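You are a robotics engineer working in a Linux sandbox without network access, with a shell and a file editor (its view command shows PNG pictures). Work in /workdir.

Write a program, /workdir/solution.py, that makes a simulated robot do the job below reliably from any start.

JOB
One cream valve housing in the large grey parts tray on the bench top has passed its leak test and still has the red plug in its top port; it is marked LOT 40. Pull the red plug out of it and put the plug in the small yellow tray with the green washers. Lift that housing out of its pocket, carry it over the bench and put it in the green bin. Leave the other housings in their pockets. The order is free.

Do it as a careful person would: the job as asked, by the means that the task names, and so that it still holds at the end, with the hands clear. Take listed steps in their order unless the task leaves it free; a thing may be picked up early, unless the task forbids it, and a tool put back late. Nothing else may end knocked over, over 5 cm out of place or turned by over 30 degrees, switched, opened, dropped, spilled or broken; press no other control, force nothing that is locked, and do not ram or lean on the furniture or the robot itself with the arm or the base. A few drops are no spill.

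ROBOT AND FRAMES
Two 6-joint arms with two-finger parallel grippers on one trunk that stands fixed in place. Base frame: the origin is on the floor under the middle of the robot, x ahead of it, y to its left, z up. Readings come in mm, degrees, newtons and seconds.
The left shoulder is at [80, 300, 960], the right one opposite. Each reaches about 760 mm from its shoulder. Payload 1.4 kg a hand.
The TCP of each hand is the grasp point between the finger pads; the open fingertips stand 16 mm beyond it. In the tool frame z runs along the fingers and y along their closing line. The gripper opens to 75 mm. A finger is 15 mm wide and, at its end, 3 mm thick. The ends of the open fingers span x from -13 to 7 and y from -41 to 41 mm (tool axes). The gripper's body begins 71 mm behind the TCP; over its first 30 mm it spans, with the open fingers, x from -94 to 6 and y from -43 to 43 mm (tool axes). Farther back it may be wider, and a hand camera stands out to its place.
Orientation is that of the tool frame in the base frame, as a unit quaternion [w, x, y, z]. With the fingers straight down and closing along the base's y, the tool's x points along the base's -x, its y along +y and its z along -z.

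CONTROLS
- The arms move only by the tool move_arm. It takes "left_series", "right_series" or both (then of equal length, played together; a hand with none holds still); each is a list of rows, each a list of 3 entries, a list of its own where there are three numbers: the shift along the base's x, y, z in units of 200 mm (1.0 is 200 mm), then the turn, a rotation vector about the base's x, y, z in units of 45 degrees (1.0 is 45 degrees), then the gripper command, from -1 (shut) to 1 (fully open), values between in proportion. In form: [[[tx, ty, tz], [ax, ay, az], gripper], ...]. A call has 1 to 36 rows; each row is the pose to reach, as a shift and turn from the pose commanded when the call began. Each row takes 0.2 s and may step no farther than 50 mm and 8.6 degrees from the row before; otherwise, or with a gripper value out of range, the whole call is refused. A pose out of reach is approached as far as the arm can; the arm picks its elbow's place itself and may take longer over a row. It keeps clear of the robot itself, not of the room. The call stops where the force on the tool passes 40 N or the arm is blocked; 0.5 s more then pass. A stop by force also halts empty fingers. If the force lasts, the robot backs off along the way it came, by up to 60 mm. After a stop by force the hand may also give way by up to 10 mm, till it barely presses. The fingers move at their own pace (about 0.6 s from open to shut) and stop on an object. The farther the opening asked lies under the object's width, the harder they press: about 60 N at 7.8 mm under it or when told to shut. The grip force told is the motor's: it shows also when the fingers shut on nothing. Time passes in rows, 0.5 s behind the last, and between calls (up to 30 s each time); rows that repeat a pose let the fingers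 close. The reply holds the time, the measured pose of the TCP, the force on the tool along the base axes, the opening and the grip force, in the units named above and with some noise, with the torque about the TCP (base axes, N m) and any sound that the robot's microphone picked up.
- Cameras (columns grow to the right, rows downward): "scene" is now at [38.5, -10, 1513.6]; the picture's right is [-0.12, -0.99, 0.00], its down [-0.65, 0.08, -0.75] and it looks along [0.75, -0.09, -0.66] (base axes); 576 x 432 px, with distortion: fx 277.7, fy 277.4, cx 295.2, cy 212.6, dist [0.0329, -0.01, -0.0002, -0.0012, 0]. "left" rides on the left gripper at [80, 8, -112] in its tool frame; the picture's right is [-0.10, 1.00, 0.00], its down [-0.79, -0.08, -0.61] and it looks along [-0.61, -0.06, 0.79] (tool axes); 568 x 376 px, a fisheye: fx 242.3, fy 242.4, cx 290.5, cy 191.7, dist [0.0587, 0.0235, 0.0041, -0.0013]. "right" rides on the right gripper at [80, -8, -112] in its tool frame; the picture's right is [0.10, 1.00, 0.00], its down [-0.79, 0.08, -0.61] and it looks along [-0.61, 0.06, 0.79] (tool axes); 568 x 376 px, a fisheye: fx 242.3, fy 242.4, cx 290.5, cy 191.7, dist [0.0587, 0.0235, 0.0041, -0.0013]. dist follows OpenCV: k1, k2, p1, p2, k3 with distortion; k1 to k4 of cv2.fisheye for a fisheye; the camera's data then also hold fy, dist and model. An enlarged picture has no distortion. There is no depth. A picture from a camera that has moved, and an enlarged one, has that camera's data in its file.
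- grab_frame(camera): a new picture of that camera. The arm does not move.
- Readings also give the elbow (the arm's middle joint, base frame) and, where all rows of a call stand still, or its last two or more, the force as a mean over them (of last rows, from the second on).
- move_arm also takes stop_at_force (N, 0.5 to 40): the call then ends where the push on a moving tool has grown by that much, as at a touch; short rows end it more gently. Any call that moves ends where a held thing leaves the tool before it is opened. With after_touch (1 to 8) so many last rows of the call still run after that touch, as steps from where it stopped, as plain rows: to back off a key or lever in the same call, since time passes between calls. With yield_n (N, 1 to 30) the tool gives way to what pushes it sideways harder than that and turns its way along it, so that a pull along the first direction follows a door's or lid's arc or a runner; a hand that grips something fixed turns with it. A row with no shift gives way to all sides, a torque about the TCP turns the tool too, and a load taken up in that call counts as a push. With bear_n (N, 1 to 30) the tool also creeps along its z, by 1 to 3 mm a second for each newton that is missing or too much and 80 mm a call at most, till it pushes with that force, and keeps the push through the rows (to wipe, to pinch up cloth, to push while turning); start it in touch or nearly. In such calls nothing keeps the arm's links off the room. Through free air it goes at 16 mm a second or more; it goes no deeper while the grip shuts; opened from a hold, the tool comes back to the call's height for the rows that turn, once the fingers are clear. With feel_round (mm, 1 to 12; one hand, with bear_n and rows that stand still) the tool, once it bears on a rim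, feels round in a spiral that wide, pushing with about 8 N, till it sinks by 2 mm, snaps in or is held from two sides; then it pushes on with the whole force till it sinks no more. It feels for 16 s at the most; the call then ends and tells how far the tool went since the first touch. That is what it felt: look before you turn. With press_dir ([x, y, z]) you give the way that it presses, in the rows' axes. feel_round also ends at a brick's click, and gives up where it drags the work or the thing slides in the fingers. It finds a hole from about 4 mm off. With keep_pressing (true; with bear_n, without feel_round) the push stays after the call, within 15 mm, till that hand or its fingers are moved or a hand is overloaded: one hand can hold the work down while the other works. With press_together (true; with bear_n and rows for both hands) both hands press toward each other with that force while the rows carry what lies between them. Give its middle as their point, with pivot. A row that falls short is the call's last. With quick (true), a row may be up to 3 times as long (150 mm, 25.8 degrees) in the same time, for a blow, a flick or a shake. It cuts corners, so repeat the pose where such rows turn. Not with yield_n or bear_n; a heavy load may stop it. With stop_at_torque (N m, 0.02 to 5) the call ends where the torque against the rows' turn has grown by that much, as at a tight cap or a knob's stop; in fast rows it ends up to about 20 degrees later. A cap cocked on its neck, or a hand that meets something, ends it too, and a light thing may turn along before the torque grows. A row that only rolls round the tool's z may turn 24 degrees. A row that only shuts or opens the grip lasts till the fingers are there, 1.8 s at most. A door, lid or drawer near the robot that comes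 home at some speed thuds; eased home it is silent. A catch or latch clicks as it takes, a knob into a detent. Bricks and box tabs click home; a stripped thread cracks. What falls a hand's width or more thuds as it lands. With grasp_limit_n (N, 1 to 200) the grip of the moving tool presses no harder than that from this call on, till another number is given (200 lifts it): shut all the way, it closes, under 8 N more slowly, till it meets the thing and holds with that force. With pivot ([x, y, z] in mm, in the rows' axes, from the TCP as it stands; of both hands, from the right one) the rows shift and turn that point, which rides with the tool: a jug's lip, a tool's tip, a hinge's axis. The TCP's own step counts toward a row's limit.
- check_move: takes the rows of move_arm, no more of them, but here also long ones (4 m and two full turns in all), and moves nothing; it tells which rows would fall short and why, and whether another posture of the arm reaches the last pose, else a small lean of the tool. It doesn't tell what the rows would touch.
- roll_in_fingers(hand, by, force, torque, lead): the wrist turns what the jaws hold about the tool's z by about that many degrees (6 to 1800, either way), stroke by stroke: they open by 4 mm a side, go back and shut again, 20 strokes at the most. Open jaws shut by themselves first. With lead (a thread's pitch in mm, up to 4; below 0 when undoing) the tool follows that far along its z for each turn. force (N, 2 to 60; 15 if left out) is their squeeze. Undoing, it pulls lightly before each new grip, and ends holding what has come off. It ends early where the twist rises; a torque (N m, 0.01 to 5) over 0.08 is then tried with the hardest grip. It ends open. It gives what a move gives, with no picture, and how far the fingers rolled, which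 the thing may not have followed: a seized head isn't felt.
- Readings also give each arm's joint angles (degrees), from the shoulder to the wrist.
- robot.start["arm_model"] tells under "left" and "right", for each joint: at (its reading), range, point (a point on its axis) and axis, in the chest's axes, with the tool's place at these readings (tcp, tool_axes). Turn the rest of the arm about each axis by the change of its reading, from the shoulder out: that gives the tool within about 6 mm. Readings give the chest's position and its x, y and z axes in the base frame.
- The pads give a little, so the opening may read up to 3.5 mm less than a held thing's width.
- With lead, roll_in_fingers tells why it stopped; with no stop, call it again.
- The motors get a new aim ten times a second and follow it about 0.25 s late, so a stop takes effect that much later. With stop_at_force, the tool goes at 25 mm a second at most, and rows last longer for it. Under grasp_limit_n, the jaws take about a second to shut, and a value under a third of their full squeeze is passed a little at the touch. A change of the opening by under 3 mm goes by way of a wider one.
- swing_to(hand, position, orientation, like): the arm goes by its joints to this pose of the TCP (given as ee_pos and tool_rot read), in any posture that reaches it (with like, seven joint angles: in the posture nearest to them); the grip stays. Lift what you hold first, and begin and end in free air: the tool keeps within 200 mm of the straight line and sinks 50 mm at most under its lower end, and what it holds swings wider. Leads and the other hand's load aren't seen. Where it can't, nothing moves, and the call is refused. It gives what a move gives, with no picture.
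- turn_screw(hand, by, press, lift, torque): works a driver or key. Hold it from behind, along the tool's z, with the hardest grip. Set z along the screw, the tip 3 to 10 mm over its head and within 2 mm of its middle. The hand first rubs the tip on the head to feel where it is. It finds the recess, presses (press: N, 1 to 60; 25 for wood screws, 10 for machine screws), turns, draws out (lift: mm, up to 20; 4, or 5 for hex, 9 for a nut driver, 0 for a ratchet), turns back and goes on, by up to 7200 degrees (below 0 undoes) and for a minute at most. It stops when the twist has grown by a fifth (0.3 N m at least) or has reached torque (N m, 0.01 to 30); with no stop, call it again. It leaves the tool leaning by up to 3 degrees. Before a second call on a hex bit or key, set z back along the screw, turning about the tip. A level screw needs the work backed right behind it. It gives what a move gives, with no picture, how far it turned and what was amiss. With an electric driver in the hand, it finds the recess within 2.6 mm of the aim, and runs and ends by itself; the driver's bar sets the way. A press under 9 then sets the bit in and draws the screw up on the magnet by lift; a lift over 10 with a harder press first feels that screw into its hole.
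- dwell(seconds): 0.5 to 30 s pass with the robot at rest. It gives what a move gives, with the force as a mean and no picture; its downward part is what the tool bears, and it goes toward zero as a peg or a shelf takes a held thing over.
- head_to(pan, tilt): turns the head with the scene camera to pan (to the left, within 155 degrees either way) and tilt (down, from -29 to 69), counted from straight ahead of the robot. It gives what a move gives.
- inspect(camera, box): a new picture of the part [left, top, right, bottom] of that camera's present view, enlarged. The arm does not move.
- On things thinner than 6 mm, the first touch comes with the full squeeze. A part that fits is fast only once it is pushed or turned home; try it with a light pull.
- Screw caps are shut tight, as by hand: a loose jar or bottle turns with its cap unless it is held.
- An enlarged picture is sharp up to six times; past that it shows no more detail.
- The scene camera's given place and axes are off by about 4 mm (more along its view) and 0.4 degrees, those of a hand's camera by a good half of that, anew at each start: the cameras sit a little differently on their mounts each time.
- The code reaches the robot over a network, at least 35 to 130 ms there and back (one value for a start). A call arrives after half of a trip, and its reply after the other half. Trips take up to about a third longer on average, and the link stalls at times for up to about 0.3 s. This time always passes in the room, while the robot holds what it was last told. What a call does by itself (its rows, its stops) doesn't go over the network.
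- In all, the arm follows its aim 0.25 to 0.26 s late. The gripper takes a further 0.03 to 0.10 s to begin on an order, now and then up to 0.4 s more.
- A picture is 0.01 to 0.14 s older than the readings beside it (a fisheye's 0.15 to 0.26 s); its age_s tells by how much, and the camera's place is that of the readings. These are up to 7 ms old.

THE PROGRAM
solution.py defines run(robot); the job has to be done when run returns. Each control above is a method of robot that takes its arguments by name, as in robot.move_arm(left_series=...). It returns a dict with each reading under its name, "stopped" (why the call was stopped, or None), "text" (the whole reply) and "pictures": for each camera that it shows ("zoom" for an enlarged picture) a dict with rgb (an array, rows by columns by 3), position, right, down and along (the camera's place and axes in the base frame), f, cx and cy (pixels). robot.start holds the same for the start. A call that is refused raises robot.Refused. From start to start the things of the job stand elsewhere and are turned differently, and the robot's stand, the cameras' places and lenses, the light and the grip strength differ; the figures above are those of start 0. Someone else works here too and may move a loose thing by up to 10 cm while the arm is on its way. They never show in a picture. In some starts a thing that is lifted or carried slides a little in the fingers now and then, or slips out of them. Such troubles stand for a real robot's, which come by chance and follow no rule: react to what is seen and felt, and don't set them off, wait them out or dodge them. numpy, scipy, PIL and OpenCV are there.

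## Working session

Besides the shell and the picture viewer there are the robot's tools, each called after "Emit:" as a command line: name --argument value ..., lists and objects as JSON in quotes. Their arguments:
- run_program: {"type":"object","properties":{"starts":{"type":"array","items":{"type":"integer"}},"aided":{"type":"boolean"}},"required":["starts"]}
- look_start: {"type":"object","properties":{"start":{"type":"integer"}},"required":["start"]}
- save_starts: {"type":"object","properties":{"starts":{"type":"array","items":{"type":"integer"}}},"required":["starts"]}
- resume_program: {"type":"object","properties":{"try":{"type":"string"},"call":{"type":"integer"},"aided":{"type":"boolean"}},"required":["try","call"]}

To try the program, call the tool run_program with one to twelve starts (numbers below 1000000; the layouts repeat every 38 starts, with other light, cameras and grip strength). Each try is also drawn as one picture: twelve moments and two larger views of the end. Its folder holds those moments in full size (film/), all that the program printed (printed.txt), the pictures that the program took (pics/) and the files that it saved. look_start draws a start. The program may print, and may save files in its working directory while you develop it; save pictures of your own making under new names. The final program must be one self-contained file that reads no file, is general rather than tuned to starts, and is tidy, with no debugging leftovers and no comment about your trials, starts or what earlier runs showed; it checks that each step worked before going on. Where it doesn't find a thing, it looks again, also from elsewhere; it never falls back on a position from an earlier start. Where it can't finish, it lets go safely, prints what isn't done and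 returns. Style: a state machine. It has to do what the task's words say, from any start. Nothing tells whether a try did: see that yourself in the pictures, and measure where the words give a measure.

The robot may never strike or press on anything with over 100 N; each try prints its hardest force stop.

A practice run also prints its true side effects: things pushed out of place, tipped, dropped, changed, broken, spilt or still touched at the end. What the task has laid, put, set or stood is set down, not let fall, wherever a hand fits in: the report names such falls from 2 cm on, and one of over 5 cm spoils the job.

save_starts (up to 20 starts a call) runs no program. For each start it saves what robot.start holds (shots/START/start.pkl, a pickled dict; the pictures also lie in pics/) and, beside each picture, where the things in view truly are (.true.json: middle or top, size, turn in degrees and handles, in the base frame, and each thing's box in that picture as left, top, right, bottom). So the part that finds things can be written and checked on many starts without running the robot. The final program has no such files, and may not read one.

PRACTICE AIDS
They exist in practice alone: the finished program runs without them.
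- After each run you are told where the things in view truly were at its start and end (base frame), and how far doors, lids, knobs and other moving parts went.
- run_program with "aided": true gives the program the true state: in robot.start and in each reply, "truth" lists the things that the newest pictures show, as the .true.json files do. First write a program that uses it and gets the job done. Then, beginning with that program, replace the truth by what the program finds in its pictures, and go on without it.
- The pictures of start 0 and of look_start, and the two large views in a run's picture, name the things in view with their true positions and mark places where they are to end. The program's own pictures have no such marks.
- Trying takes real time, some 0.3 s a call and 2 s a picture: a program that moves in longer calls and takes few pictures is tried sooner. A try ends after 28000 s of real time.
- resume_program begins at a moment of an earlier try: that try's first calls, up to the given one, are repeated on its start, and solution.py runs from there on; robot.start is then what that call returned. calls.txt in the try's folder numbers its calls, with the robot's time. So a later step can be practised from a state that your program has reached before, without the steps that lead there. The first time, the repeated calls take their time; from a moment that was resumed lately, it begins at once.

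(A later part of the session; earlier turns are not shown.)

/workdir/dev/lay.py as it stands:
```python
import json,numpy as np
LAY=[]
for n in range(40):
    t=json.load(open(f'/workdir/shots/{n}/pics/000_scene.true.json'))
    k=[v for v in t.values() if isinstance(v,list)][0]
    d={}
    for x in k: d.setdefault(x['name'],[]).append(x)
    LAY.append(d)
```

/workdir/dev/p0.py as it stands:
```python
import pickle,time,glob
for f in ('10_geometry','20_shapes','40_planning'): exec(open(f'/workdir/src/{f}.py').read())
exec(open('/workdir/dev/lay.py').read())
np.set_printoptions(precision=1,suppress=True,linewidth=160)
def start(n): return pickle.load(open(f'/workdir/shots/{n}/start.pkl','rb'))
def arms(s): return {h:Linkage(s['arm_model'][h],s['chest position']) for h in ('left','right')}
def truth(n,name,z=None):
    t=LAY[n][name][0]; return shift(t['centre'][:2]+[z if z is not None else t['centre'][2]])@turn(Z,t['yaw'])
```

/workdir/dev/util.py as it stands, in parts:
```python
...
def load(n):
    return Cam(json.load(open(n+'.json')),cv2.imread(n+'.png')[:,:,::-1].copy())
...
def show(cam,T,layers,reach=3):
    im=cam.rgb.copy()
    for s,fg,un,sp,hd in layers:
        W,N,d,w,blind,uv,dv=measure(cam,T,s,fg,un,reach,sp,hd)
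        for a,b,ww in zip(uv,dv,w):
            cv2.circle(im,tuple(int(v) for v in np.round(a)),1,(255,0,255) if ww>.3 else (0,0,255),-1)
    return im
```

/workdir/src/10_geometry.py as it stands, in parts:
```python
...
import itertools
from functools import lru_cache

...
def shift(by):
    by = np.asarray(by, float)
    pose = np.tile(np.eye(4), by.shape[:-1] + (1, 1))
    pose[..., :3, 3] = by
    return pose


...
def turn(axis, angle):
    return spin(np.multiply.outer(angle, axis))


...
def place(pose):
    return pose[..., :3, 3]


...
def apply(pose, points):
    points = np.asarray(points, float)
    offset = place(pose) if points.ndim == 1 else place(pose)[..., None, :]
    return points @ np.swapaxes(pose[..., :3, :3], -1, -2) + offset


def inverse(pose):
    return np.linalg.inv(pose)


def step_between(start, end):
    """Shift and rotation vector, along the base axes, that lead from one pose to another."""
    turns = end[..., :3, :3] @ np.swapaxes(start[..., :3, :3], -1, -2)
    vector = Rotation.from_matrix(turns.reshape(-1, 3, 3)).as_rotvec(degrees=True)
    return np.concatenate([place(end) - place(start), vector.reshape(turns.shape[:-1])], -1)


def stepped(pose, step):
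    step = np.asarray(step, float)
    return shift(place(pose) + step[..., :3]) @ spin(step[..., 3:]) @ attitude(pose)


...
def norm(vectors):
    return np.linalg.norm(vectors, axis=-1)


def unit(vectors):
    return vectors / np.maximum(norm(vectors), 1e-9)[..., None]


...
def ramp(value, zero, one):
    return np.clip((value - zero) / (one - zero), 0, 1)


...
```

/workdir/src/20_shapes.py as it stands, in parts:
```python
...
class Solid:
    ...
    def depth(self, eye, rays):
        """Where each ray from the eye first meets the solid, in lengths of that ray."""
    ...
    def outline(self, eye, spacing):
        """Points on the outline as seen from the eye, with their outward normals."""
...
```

```bash
cd /workdir
cat > src/30_vision.py <<'E'


# ------------------------------------------------------------------ vision

class Camera:
    """A camera's lens and pose."""

    def __init__(self, picture):
        self.pose = shift(picture['position'])
        axes = np.transpose([picture['right'], picture['down'], picture['along']])
        self.pose[:3, :3] = Rotation.from_matrix(axes).as_matrix()
        self.focal = np.array([picture['f'], picture.get('fy', picture['f'])], float)
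        self.centre = np.array([picture['cx'], picture['cy']], float)
        self.fisheye = picture.get('model') == 'fisheye'
        self.dist = np.array(picture.get('dist', [0] * 5), float)
        self.size = np.array(picture['rgb'].shape[1::-1])

    def project(self, points):
        x, y, z = np.moveaxis(apply(inverse(self.pose), points), -1, 0)
        if self.fisheye:
            radius = np.maximum(np.hypot(x, y), 1e-9)
            angle = np.minimum(np.arctan2(radius, z), 1.7)
            gain = angle * np.polyval([*self.dist[::-1], 1], angle ** 2) / radius
            u, v = x * gain, y * gain
        else:
            k1, k2, p1, p2, k3 = self.dist
            x, y = np.array([x, y]) / np.maximum(z, 5)
            square = np.minimum(x * x + y * y, 2.5)
            gain = np.polyval([k3, k2, k1, 1], square)
            u = x * gain + 2 * p1 * x * y + p2 * (square + 2 * x * x)
            v = y * gain + 2 * p2 * x * y + p1 * (square + 2 * y * y)
        return np.stack([u, v], -1) * self.focal + self.centre

    def rays(self, pixels):
        matrix = np.array([[self.focal[0], 0, self.centre[0]], [0, self.focal[1], self.centre[1]], [0, 0, 1]])
        undistort = cv2.fisheye.undistortPoints if self.fisheye else cv2.undistortPoints
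        flat = undistort(np.array(pixels, float).reshape(-1, 1, 2), matrix, self.dist).reshape(-1, 2)
        return unit(np.c_[flat, np.ones(len(flat))]) @ self.pose[:3, :3].T

    def at_height(self, pixels, height):
        """The points at this height that the pixels show."""
        rays = self.rays(pixels)
        return place(self.pose) + rays * ((height - self.pose[2, 3]) / np.minimum(rays[:, 2], -1e-3))[:, None]

    def silhouette(self, pose, solid, scale=1.):
        mask = np.zeros(np.round(self.size[::-1] * scale).astype(int), np.uint8)
        for piece in solid.pieces:
            pixels = np.clip((self.project(apply(pose, piece)) + .5) * scale, -1e4, 1e4)
            cv2.fillConvexPoly(mask, cv2.convexHull(pixels.astype(np.int32)), 1)
        return mask


def white_of(rgb):
    """The colour that grey things have in this picture."""
    pixels = rgb[::3, ::3].reshape(-1, 3).astype(float)
    pixels = pixels[(pixels.min(1) > 50) & (pixels.max(1) < 245)]
    tints, white = pixels / pixels.mean(1)[:, None], np.ones(3)
    for tolerance in (.15, .08, .05):
        near = np.abs(tints - white).max(1) < tolerance
        if near.any():
            white = np.median(tints[near], axis=0)
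    return white


class View(Camera):
    """A picture as maps from 0 to 1 of the colours of the job, and of what the robot hides."""

    def __init__(self, picture, white):
        super().__init__(picture)
        image = cv2.GaussianBlur(picture['rgb'].astype(np.float32), (0, 0), .7)
        r, g, b = np.moveaxis(np.minimum(image / white, 255 / white.max()), -1, 0).astype(np.float32)
        top = np.maximum.reduce([r, g, b]) + 8
        warm, redder = (np.minimum(r, g) - b) / top, (r - g) / top
        self.maps = {
            'red': ramp(redder, .2, .5) * ramp(warm, .25, .15),
            'green': ramp((g - np.maximum(r, b)) / top, .03, .15),
            'yellow': ramp(warm, .3, .5) * ramp(redder, -.02, .05) * ramp(redder, .35, .28),
            'yellowish': ramp(warm, .06, .26) * ramp(redder, .35, .28),
            'cream': ramp(warm, .02, .1) * ramp(warm, .5, .4) * ramp(abs(redder), .16, .1) * ramp(top, 45, 65),
            'dark': ramp(top, 95, 75) * ramp(1 - (np.minimum.reduce([r, g, b]) + 8) / top, .3, .2),
            'hidden': np.zeros_like(r)}

    def hide(self, pose, solid):
        self.maps['hidden'] = np.maximum(self.maps['hidden'], self.silhouette(pose, solid))

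    def unknown(self, part):
        """Where something else may stand in front of this part."""
        return np.maximum.reduce([self.maps[name] for name in ('hidden', 'dark', *part.covers)])

    def blobs(self, colour, height, least, most=np.inf):
        """Patches of a colour within the arms' range, largest first, as points at a height."""
        mask = ((self.maps[colour] > .5) & (self.maps['hidden'] < .5)).astype(np.uint8)
        count, labels, stats, middles = cv2.connectedComponentsWithStats(mask)
        middles = self.at_height(middles[1:].reshape(-1, 2), height) if count > 1 else np.zeros((0, 3))
        areas = stats[1:, cv2.CC_STAT_AREA] * (norm(middles - place(self.pose)) / self.focal[0]) ** 2
        useful = (areas > least) & (areas < most) & (norm(middles[:, :2]) < 1000) & (middles[:, 0] > 200)
        return [self.at_height(np.argwhere(labels == i + 1)[:, ::-1], height)
                for i in np.argsort(-areas) if useful[i]]


Part = namedtuple('Part', 'solid colour edge_colour spacing covers weight')
Thing = namedtuple('Thing', 'name solid parts')
Sighting = namedtuple('Sighting', 'pose quality')


def housing_thing(solid, plugged):
    parts = [Part(solid, 'cream', 'cream', 2, ['red'], 1)]
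    return Thing('housing', solid, parts + [Part(SEATED_PLUG, 'red', 'red', .7, [], 3)] * plugged)


POCKETED_HOUSING = housing_thing(POCKETED, True)
PLUGGED_HOUSING = housing_thing(HOUSING, True)
OPEN_HOUSING = housing_thing(HOUSING, False)
RED_PLUG = Thing('plug', PLUG, [Part(PLUG, 'red', 'red', .6, [], 1)])
YELLOW_TRAY = Thing('tray', TRAY, [Part(TRAY_BLOCK, 'yellow', 'yellowish', 2, ['red', 'green'], 1)])
GREEN_BIN = Thing('bin', BIN, [Part(BIN, 'green', 'green', 4, ['red', 'cream'], 1)])


def match(view, thing, guesses, slack, standing):
    """Slide each guess across the picture to where its silhouette covers the colour best."""
    middle = thing.solid.corners.mean(0)
    distance = norm(apply(guesses[0], middle) - place(view.pose))
    per_mm = view.focal[0] / distance
    scale = min(1., 90 / (per_mm * norm(np.ptp(thing.solid.corners, axis=0))))
    margin = int(slack * per_mm * scale) + 1
    size = tuple(int(n) for n in np.round(view.size * scale))
    evidence = [np.pad(cv2.resize((2 * view.maps[part.colour] - 1) * (1 - view.unknown(part)), size,
                                  interpolation=cv2.INTER_AREA), margin) for part in thing.parts]
    results = []
    for guess in guesses:
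        masks = [view.silhouette(guess, part.solid, scale) for part in thing.parts]
        rims = [cv2.dilate(mask, np.ones((9, 9))) for mask in masks]
        x, y, width, height = cv2.boundingRect(np.maximum.reduce(rims))
        if not width:
            continue
        score = sum(part.weight * cv2.matchTemplate(
            field[y:y + height + 2 * margin, x:x + width + 2 * margin],
            (2 * mask.astype(np.float32) - rim)[y:y + height, x:x + width], cv2.TM_CCORR)
            for part, field, mask, rim in zip(thing.parts, evidence, masks, rims))
        _, best, _, at = cv2.minMaxLoc(score)
        old = apply(guess, middle)
        pixel = view.project(old) + (np.array(at) - margin) / scale
        new = view.at_height(pixel, old[2]) if standing else \
            place(view.pose) + view.rays(pixel) * norm(old - place(view.pose))
        results.append((best, shift(new[0] - old) @ guess))
    return [pose for _, pose in sorted(results, key=lambda result: -result[0])]


def edge_offsets(colour, unknown, pixels, normals, reach):
    """How far along each normal the colour ends, how clearly, and whether that can be seen."""
    band = 3
    steps = np.arange(-reach - band, reach + band + 1)
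    u, v = np.moveaxis(pixels[:, None] + normals[:, None] * steps[:, None], -1, 0).astype(np.float32)
    profile = cv2.remap(colour, u, v, cv2.INTER_LINEAR, borderMode=cv2.BORDER_REPLICATE)
    covered = cv2.remap(unknown, u, v, cv2.INTER_LINEAR, borderValue=1) > .5
    windows = np.lib.stride_tricks.sliding_window_view(profile, 2 * band + 1, axis=1)
    drops = windows[..., :band].mean(-1) - windows[..., -band:].mean(-1)
    rows = np.arange(len(profile))
    best = np.argmax(drops * (1 - .5 * (steps[band:-band] / reach) ** 2), axis=1)
    window = windows[rows, best]
    high, low = window[:, :band].max(1)[:, None], window[:, -band:].min(1)[:, None]
    offsets = steps[best] - .5 + ramp(window, low, np.maximum(high, low + .1)).sum(1)
    blind = np.lib.stride_tricks.sliding_window_view(covered, 2 * band + 1, axis=1).any(-1)
    return offsets, ramp(drops[rows, best], .25, .6) * ~blind[rows, best], ~blind[:, reach]


def measure(view, thing, part, pose, reach):
    """Outline points and normals in the thing's frame, with the picture's offset from each in mm."""
    eye = apply(inverse(pose), place(view.pose))
    points, normals = part.solid.outline(eye, part.spacing)
    if part is not thing.parts[0]:
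        free = thing.solid.depth(eye, points + .7 * normals - eye) > 1
        points, normals = points[free], normals[free]
    if not len(points):
        return points, normals, np.zeros(0), np.zeros(0), np.zeros(0, bool)
    pixels = view.project(apply(pose, points))
    outward = (view.project(apply(pose, points + .2 * normals)) - pixels) / .2
    offsets, weights, visible = edge_offsets(view.maps[part.edge_colour], view.unknown(part), pixels, unit(outward),
                                             int(np.clip(reach * np.median(norm(outward)), 3, 150)))
    return points, normals, offsets / np.maximum(norm(outward), 1e-3), weights, visible


def fit(view, thing, pose, expected, spread):
    """Refine a pose by its outline. Spread is the doubt about the expected pose, along the thing's axes."""
    stiffness = 1 / np.asarray(spread, float) ** 2
    for reach in (12, 8, 6, 4, 3, 2, 2):
        found = [measure(view, thing, part, pose, reach) for part in thing.parts]
        points, normals, offsets, weights, visible = (np.concatenate(column) for column in zip(*found))
        slopes = np.c_[normals, np.radians(np.cross(points, normals))]
        drift, step, noise = step_between(inverse(pose) @ expected, np.eye(4)), np.zeros(6), max(reach / 4, .5)
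        for _ in range(4):
            trust = weights / (1 + ((offsets - slopes @ step) / noise) ** 2) / (3 * noise) ** 2
            step = np.linalg.solve(slopes.T @ (slopes * trust[:, None]) + np.diag(stiffness),
                                   slopes.T @ (trust * offsets) - stiffness * drift)
        pose = pose @ stepped(np.eye(4), step)
    agreeing = (weights > .3) & (abs(offsets - slopes @ step) < 2)
    return Sighting(pose, agreeing.sum() / max(visible.sum(), .4 * len(visible), 1))


def locate(view, thing, guesses, slack, spread, standing=False, tries=3):
    """The best sighting of a thing near any of the guessed poses, or None."""
    starts = match(view, thing, np.reshape(guesses, (-1, 4, 4)), slack, standing)[:tries]
    sightings = [fit(view, thing, start, start, spread) for start in starts]
    best = max(sightings, key=lambda sighting: sighting.quality, default=None)
    return best if best and best.quality > .5 else None
E
sed -i 's/^from functools import lru_cache/from collections import namedtuple\nfrom functools import lru_cache/' src/10_geometry.py
sed -i "s/'20_shapes',/'20_shapes','30_vision',/" dev/p0.py
cat >> dev/p0.py <<'E'
def picture(n):
    d=json.load(open(n+'.json')); d['rgb']=cv2.imread(n+'.png')[:,:,::-1].copy(); return d
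def grid(ims,n,path):
    h=max(i.shape[0] for i in ims);w=max(i.shape[1] for i in ims)
    o=np.zeros((h*((len(ims)+n-1)//n),w*n,3),np.uint8)
    for k,i in enumerate(ims): o[k//n*h:k//n*h+i.shape[0],k%n*w:k%n*w+i.shape[1]]=i if i.ndim==3 else i[...,None]
    cv2.imwrite(path,o[:,:,::-1])
def overlay(rgb,view,thing,pose):
    im=rgb.copy()
    for part in thing.parts:
        P,N,d,w,vis=measure(view,thing,part,pose,2)
        for a,ww,v in zip(view.project(apply(pose,P)),w,vis):
            cv2.circle(im,tuple(int(k) for k in np.clip(np.round(a),-999,9999)),1,(255,0,255) if ww>.3 else (0,255,255) if not v else (0,0,255),-1)
    return im
def paint(v):
    cols=dict(red=(255,0,0),green=(0,255,0),yellow=(255,200,0),cream=(255,255,255),dark=(0,0,120),hidden=(0,80,80))
    return np.clip(sum(v.maps[k][...,None]*np.array(c) for k,c in cols.items()),0,255).astype(np.uint8)
E
cat > dev/t4.py <<'E'
exec(open('/workdir/dev/p0.py').read())
ims=[]
for n in range(40):
    p=start(n)['pictures']['scene']; v=View(p,white_of(p['rgb'])); line=f'{n} {white_of(p["rgb"]).round(2).tolist()}'; t=time.time()
    for thing,name,col,h,least,most,off,yaws in ((GREEN_BIN,'green parts bin','green',960,8000,1e9,[0,0,-60],range(0,360,15)),(YELLOW_TRAY,'yellow small parts tray','yellow',912,1200,1e9,[0,0,-12],range(0,180,15)),(POCKETED_HOUSING,'red port plug','red',993,120,1500,[5,0,-33],range(0,360,15))):
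        b=v.blobs(col,h,least,most); res=[]
        for pts in b[:4]:
            s=locate(v,thing,shift(pts.mean(0))@turn(Z,np.array(yaws))@shift(off),40,[20,20,2,.5,.5,10],True)
            if s: res.append(s)
        T=truth(n,name,900) if thing is not POCKETED_HOUSING else truth(n,name)@shift(off)
        line+=f' | {len(b)}'+''.join(f' {step_between(T,s.pose)[[0,1,5]].round().astype(int).tolist()} {s.quality:.2f}' for s in res)
    print(line,round(time.time()-t,1))
    if n in (1,4,5,8,12,17): ims.append(paint(v))
grid(ims,3,'pics/maps.png')
E
python3 dev/t4.py
```

```text
0 [0.98, 0.99, 1.03] | 1 [7, -6, 179] 0.76 | 1 [5, -4, 179] 1.00 | 2 [5, -4, -2] 0.72 0.4
1 [0.99, 1.0, 1.01] | 1 [5, -2, 0] 0.73 | 1 [2, -1, 0] 0.81 | 2 [1, -1, -1] 0.64 0.4
2 [1.05, 0.98, 0.97] | 1 [-1, 0, 0] 0.82 | 1 [1, -1, 0] 0.78 | 2 [-2, -2, -1] 0.64 0.4
3 [1.02, 0.99, 0.98] | 1 [-5, -1, 0] 0.96 | 1 [-4, -1, 179] 0.78 | 2 [-5, -4, 0] 0.63 0.4
4 [1.01, 1.0, 1.0] | 1 [11, 1, 1] 0.90 | 1 [11, 2, 179] 0.78 | 2 0.4
5 [1.01, 1.0, 0.99] | 1 [-1, 0, -1] 0.65 | 1 [0, 0, -180] 0.78 | 2 [-3, -3, -1] 0.66 0.4
6 [1.0, 1.0, 1.0] | 1 [3, 0, 0] 0.87 | 1 [1, 1, -179] 0.81 | 2 [-4, -2, 0] 0.79 0.4
7 [1.02, 0.98, 0.99] | 1 [4, 3, 1] 0.83 | 1 [1, 1, 0] 0.90 | 2 [-1, -1, 0] 0.62 0.4
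8 [1.04, 0.99, 0.96] | 1 [18, -1, 0] 0.53 | 1 [11, -1, -180] 0.80 | 2 [11, 3, -1] 0.61 0.4
9 [1.01, 1.0, 0.99] | 1 [-1, -8, 0] 0.66 | 1 [0, -9, -179] 0.79 | 2 [-3, -9, -2] 0.60 0.5
10 [1.02, 1.0, 0.98] | 1 [-7, 0, 179] 0.81 | 1 [-5, 2, 0] 0.81 | 2 0.5
11 [1.02, 1.0, 0.98] | 1 [8, -2, 0] 0.61 | 1 [-1, -1, 179] 0.84 | 2 [0, 0, -1] 0.64 0.5
12 [1.01, 1.0, 0.99] | 1 [-1, -3, 0] 0.87 | 1 [-1, -1, 0] 0.79 | 2 [-4, 0, -2] 0.52 0.5
13 [1.02, 0.99, 0.99] | 1 [-6, 0, 0] 0.80 | 1 [-8, -3, -180] 0.90 | 2 [-11, -7, 0] 0.63 0.5
14 [0.99, 0.99, 1.01] | 1 [2, 17, 0] 0.89 | 1 [0, 16, 0] 0.86 | 2 [-2, 12, 0] 0.74 0.5
15 [1.05, 1.0, 0.95] | 1 [0, 2, 1] 0.86 | 1 [-1, 1, 180] 0.90 | 2 [-2, -1, 1] 0.54 0.4
16 [0.98, 1.0, 1.01] | 1 [7, 4, -1] 0.76 | 1 [4, 6, -1] 0.82 | 2 [2, 5, 1] 0.56 0.4
17 [1.04, 0.99, 0.98] | 1 [3, 1, -1] 0.93 | 1 [5, 3, 0] 0.80 | 2 [6, 4, -2] 0.56 0.4
18 [1.04, 0.99, 0.97] | 1 [6, 0, 1] 0.81 | 1 [-1, 0, 1] 0.97 | 2 [-5, -1, 0] 0.67 0.4
19 [0.97, 1.0, 1.03] | 1 [8, -1, 0] 0.77 | 1 [6, -4, 0] 0.97 | 2 [5, -8, 0] 0.77 0.4
20 [1.04, 1.0, 0.96] | 1 [-1, 1, 0] 0.66 | 1 [-2, 2, 180] 0.96 | 2 [-2, 0, 0] 0.77 0.4
21 [0.95, 1.01, 1.04] | 1 [1, 5, 0] 0.61 | 1 [1, 5, -180] 0.77 | 2 [-2, 3, -1] 0.61 0.4
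22 [1.02, 0.99, 0.99] | 1 [0, 4, 1] 0.84 | 1 [-4, 0, 180] 0.91 | 2 [-6, -4, 0] 0.72 0.4
23 [1.04, 1.0, 0.96] | 1 [-4, -3, -1] 0.93 | 1 [-6, -4, 179] 0.96 | 2 [-6, -4, -1] 0.60 0.4
24 [1.02, 0.99, 0.99] | 1 [1, -2, 0] 0.87 | 1 [0, -1, -179] 0.91 | 2 [-1, -2, 0] 0.70 0.5
25 [1.03, 0.99, 0.98] | 1 [-3, -3, -1] 0.67 | 1 [-1, 0, -1] 0.95 | 2 [-1, 1, -2] 0.56 0.5
26 [0.99, 1.0, 1.01] | 1 [-5, 9, 0] 0.88 | 1 [-7, 9, 0] 0.76 | 2 [-9, 6, -1] 0.64 0.4
27 [1.02, 0.99, 0.99] | 1 [1, 2, 0] 0.65 | 1 [2, 3, -179] 0.85 | 2 [0, -1, 1] 0.54 0.4
28 [1.0, 0.99, 1.0] | 1 [-6, 0, 0] 0.98 | 1 [-5, -1, -179] 0.77 | 2 0.4
29 [1.04, 0.99, 0.96] | 1 [4, -3, 0] 1.00 | 1 [2, -3, 0] 0.89 | 2 [-2, -5, -1] 0.65 0.4
30 [1.07, 0.98, 0.95] | 1 [10, 4, 0] 0.86 | 1 [3, 5, 0] 0.94 | 2 [-1, 5, -1] 0.53 0.4
31 [1.01, 0.99, 0.99] | 1 [0, -5, 0] 0.90 | 1 [-1, -6, 179] 0.95 | 2 [0, -8, -1] 0.72 0.4
32 [1.02, 1.01, 0.98] | 1 [5, 2, 0] 0.83 | 1 [8, 0, 180] 0.82 | 2 [9, 3, -2] 0.65 0.4
33 [1.05, 0.98, 0.97] | 1 [6, 5, 1] 0.91 | 1 [5, 5, 180] 0.95 | 2 [1, 4, 0] 0.57 0.4
34 [1.03, 0.99, 0.98] | 1 [-3, 3, 0] 0.78 | 1 [-2, 2, 179] 0.91 | 2 [-2, 0, 0] 0.52 0.4
35 [1.03, 0.99, 0.98] | 1 [-1, 1, 0] 0.86 | 1 [-1, 1, 179] 0.86 | 2 [0, -2, 1] 0.53 0.4
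36 [1.04, 0.99, 0.96] | 1 [3, -1, -179] 0.85 | 1 [4, -5, 0] 0.79 | 2 [-1, -3, -1] 0.64 0.4
37 [1.04, 0.99, 0.97] | 1 [-10, 1, 0] 0.73 | 1 [-9, 0, 0] 0.79 | 2 0.4
38 [1.02, 0.99, 0.99] | 1 [6, -3, 179] 0.65 | 1 [1, 0, 179] 0.96 | 2 [0, -1, -1] 0.67 0.4
39 [1.05, 1.0, 0.95] | 1 [-1, 1, 0] 0.84 | 1 [-2, 2, 180] 0.76 | 2 [-4, 1, -1] 0.59 0.4
```

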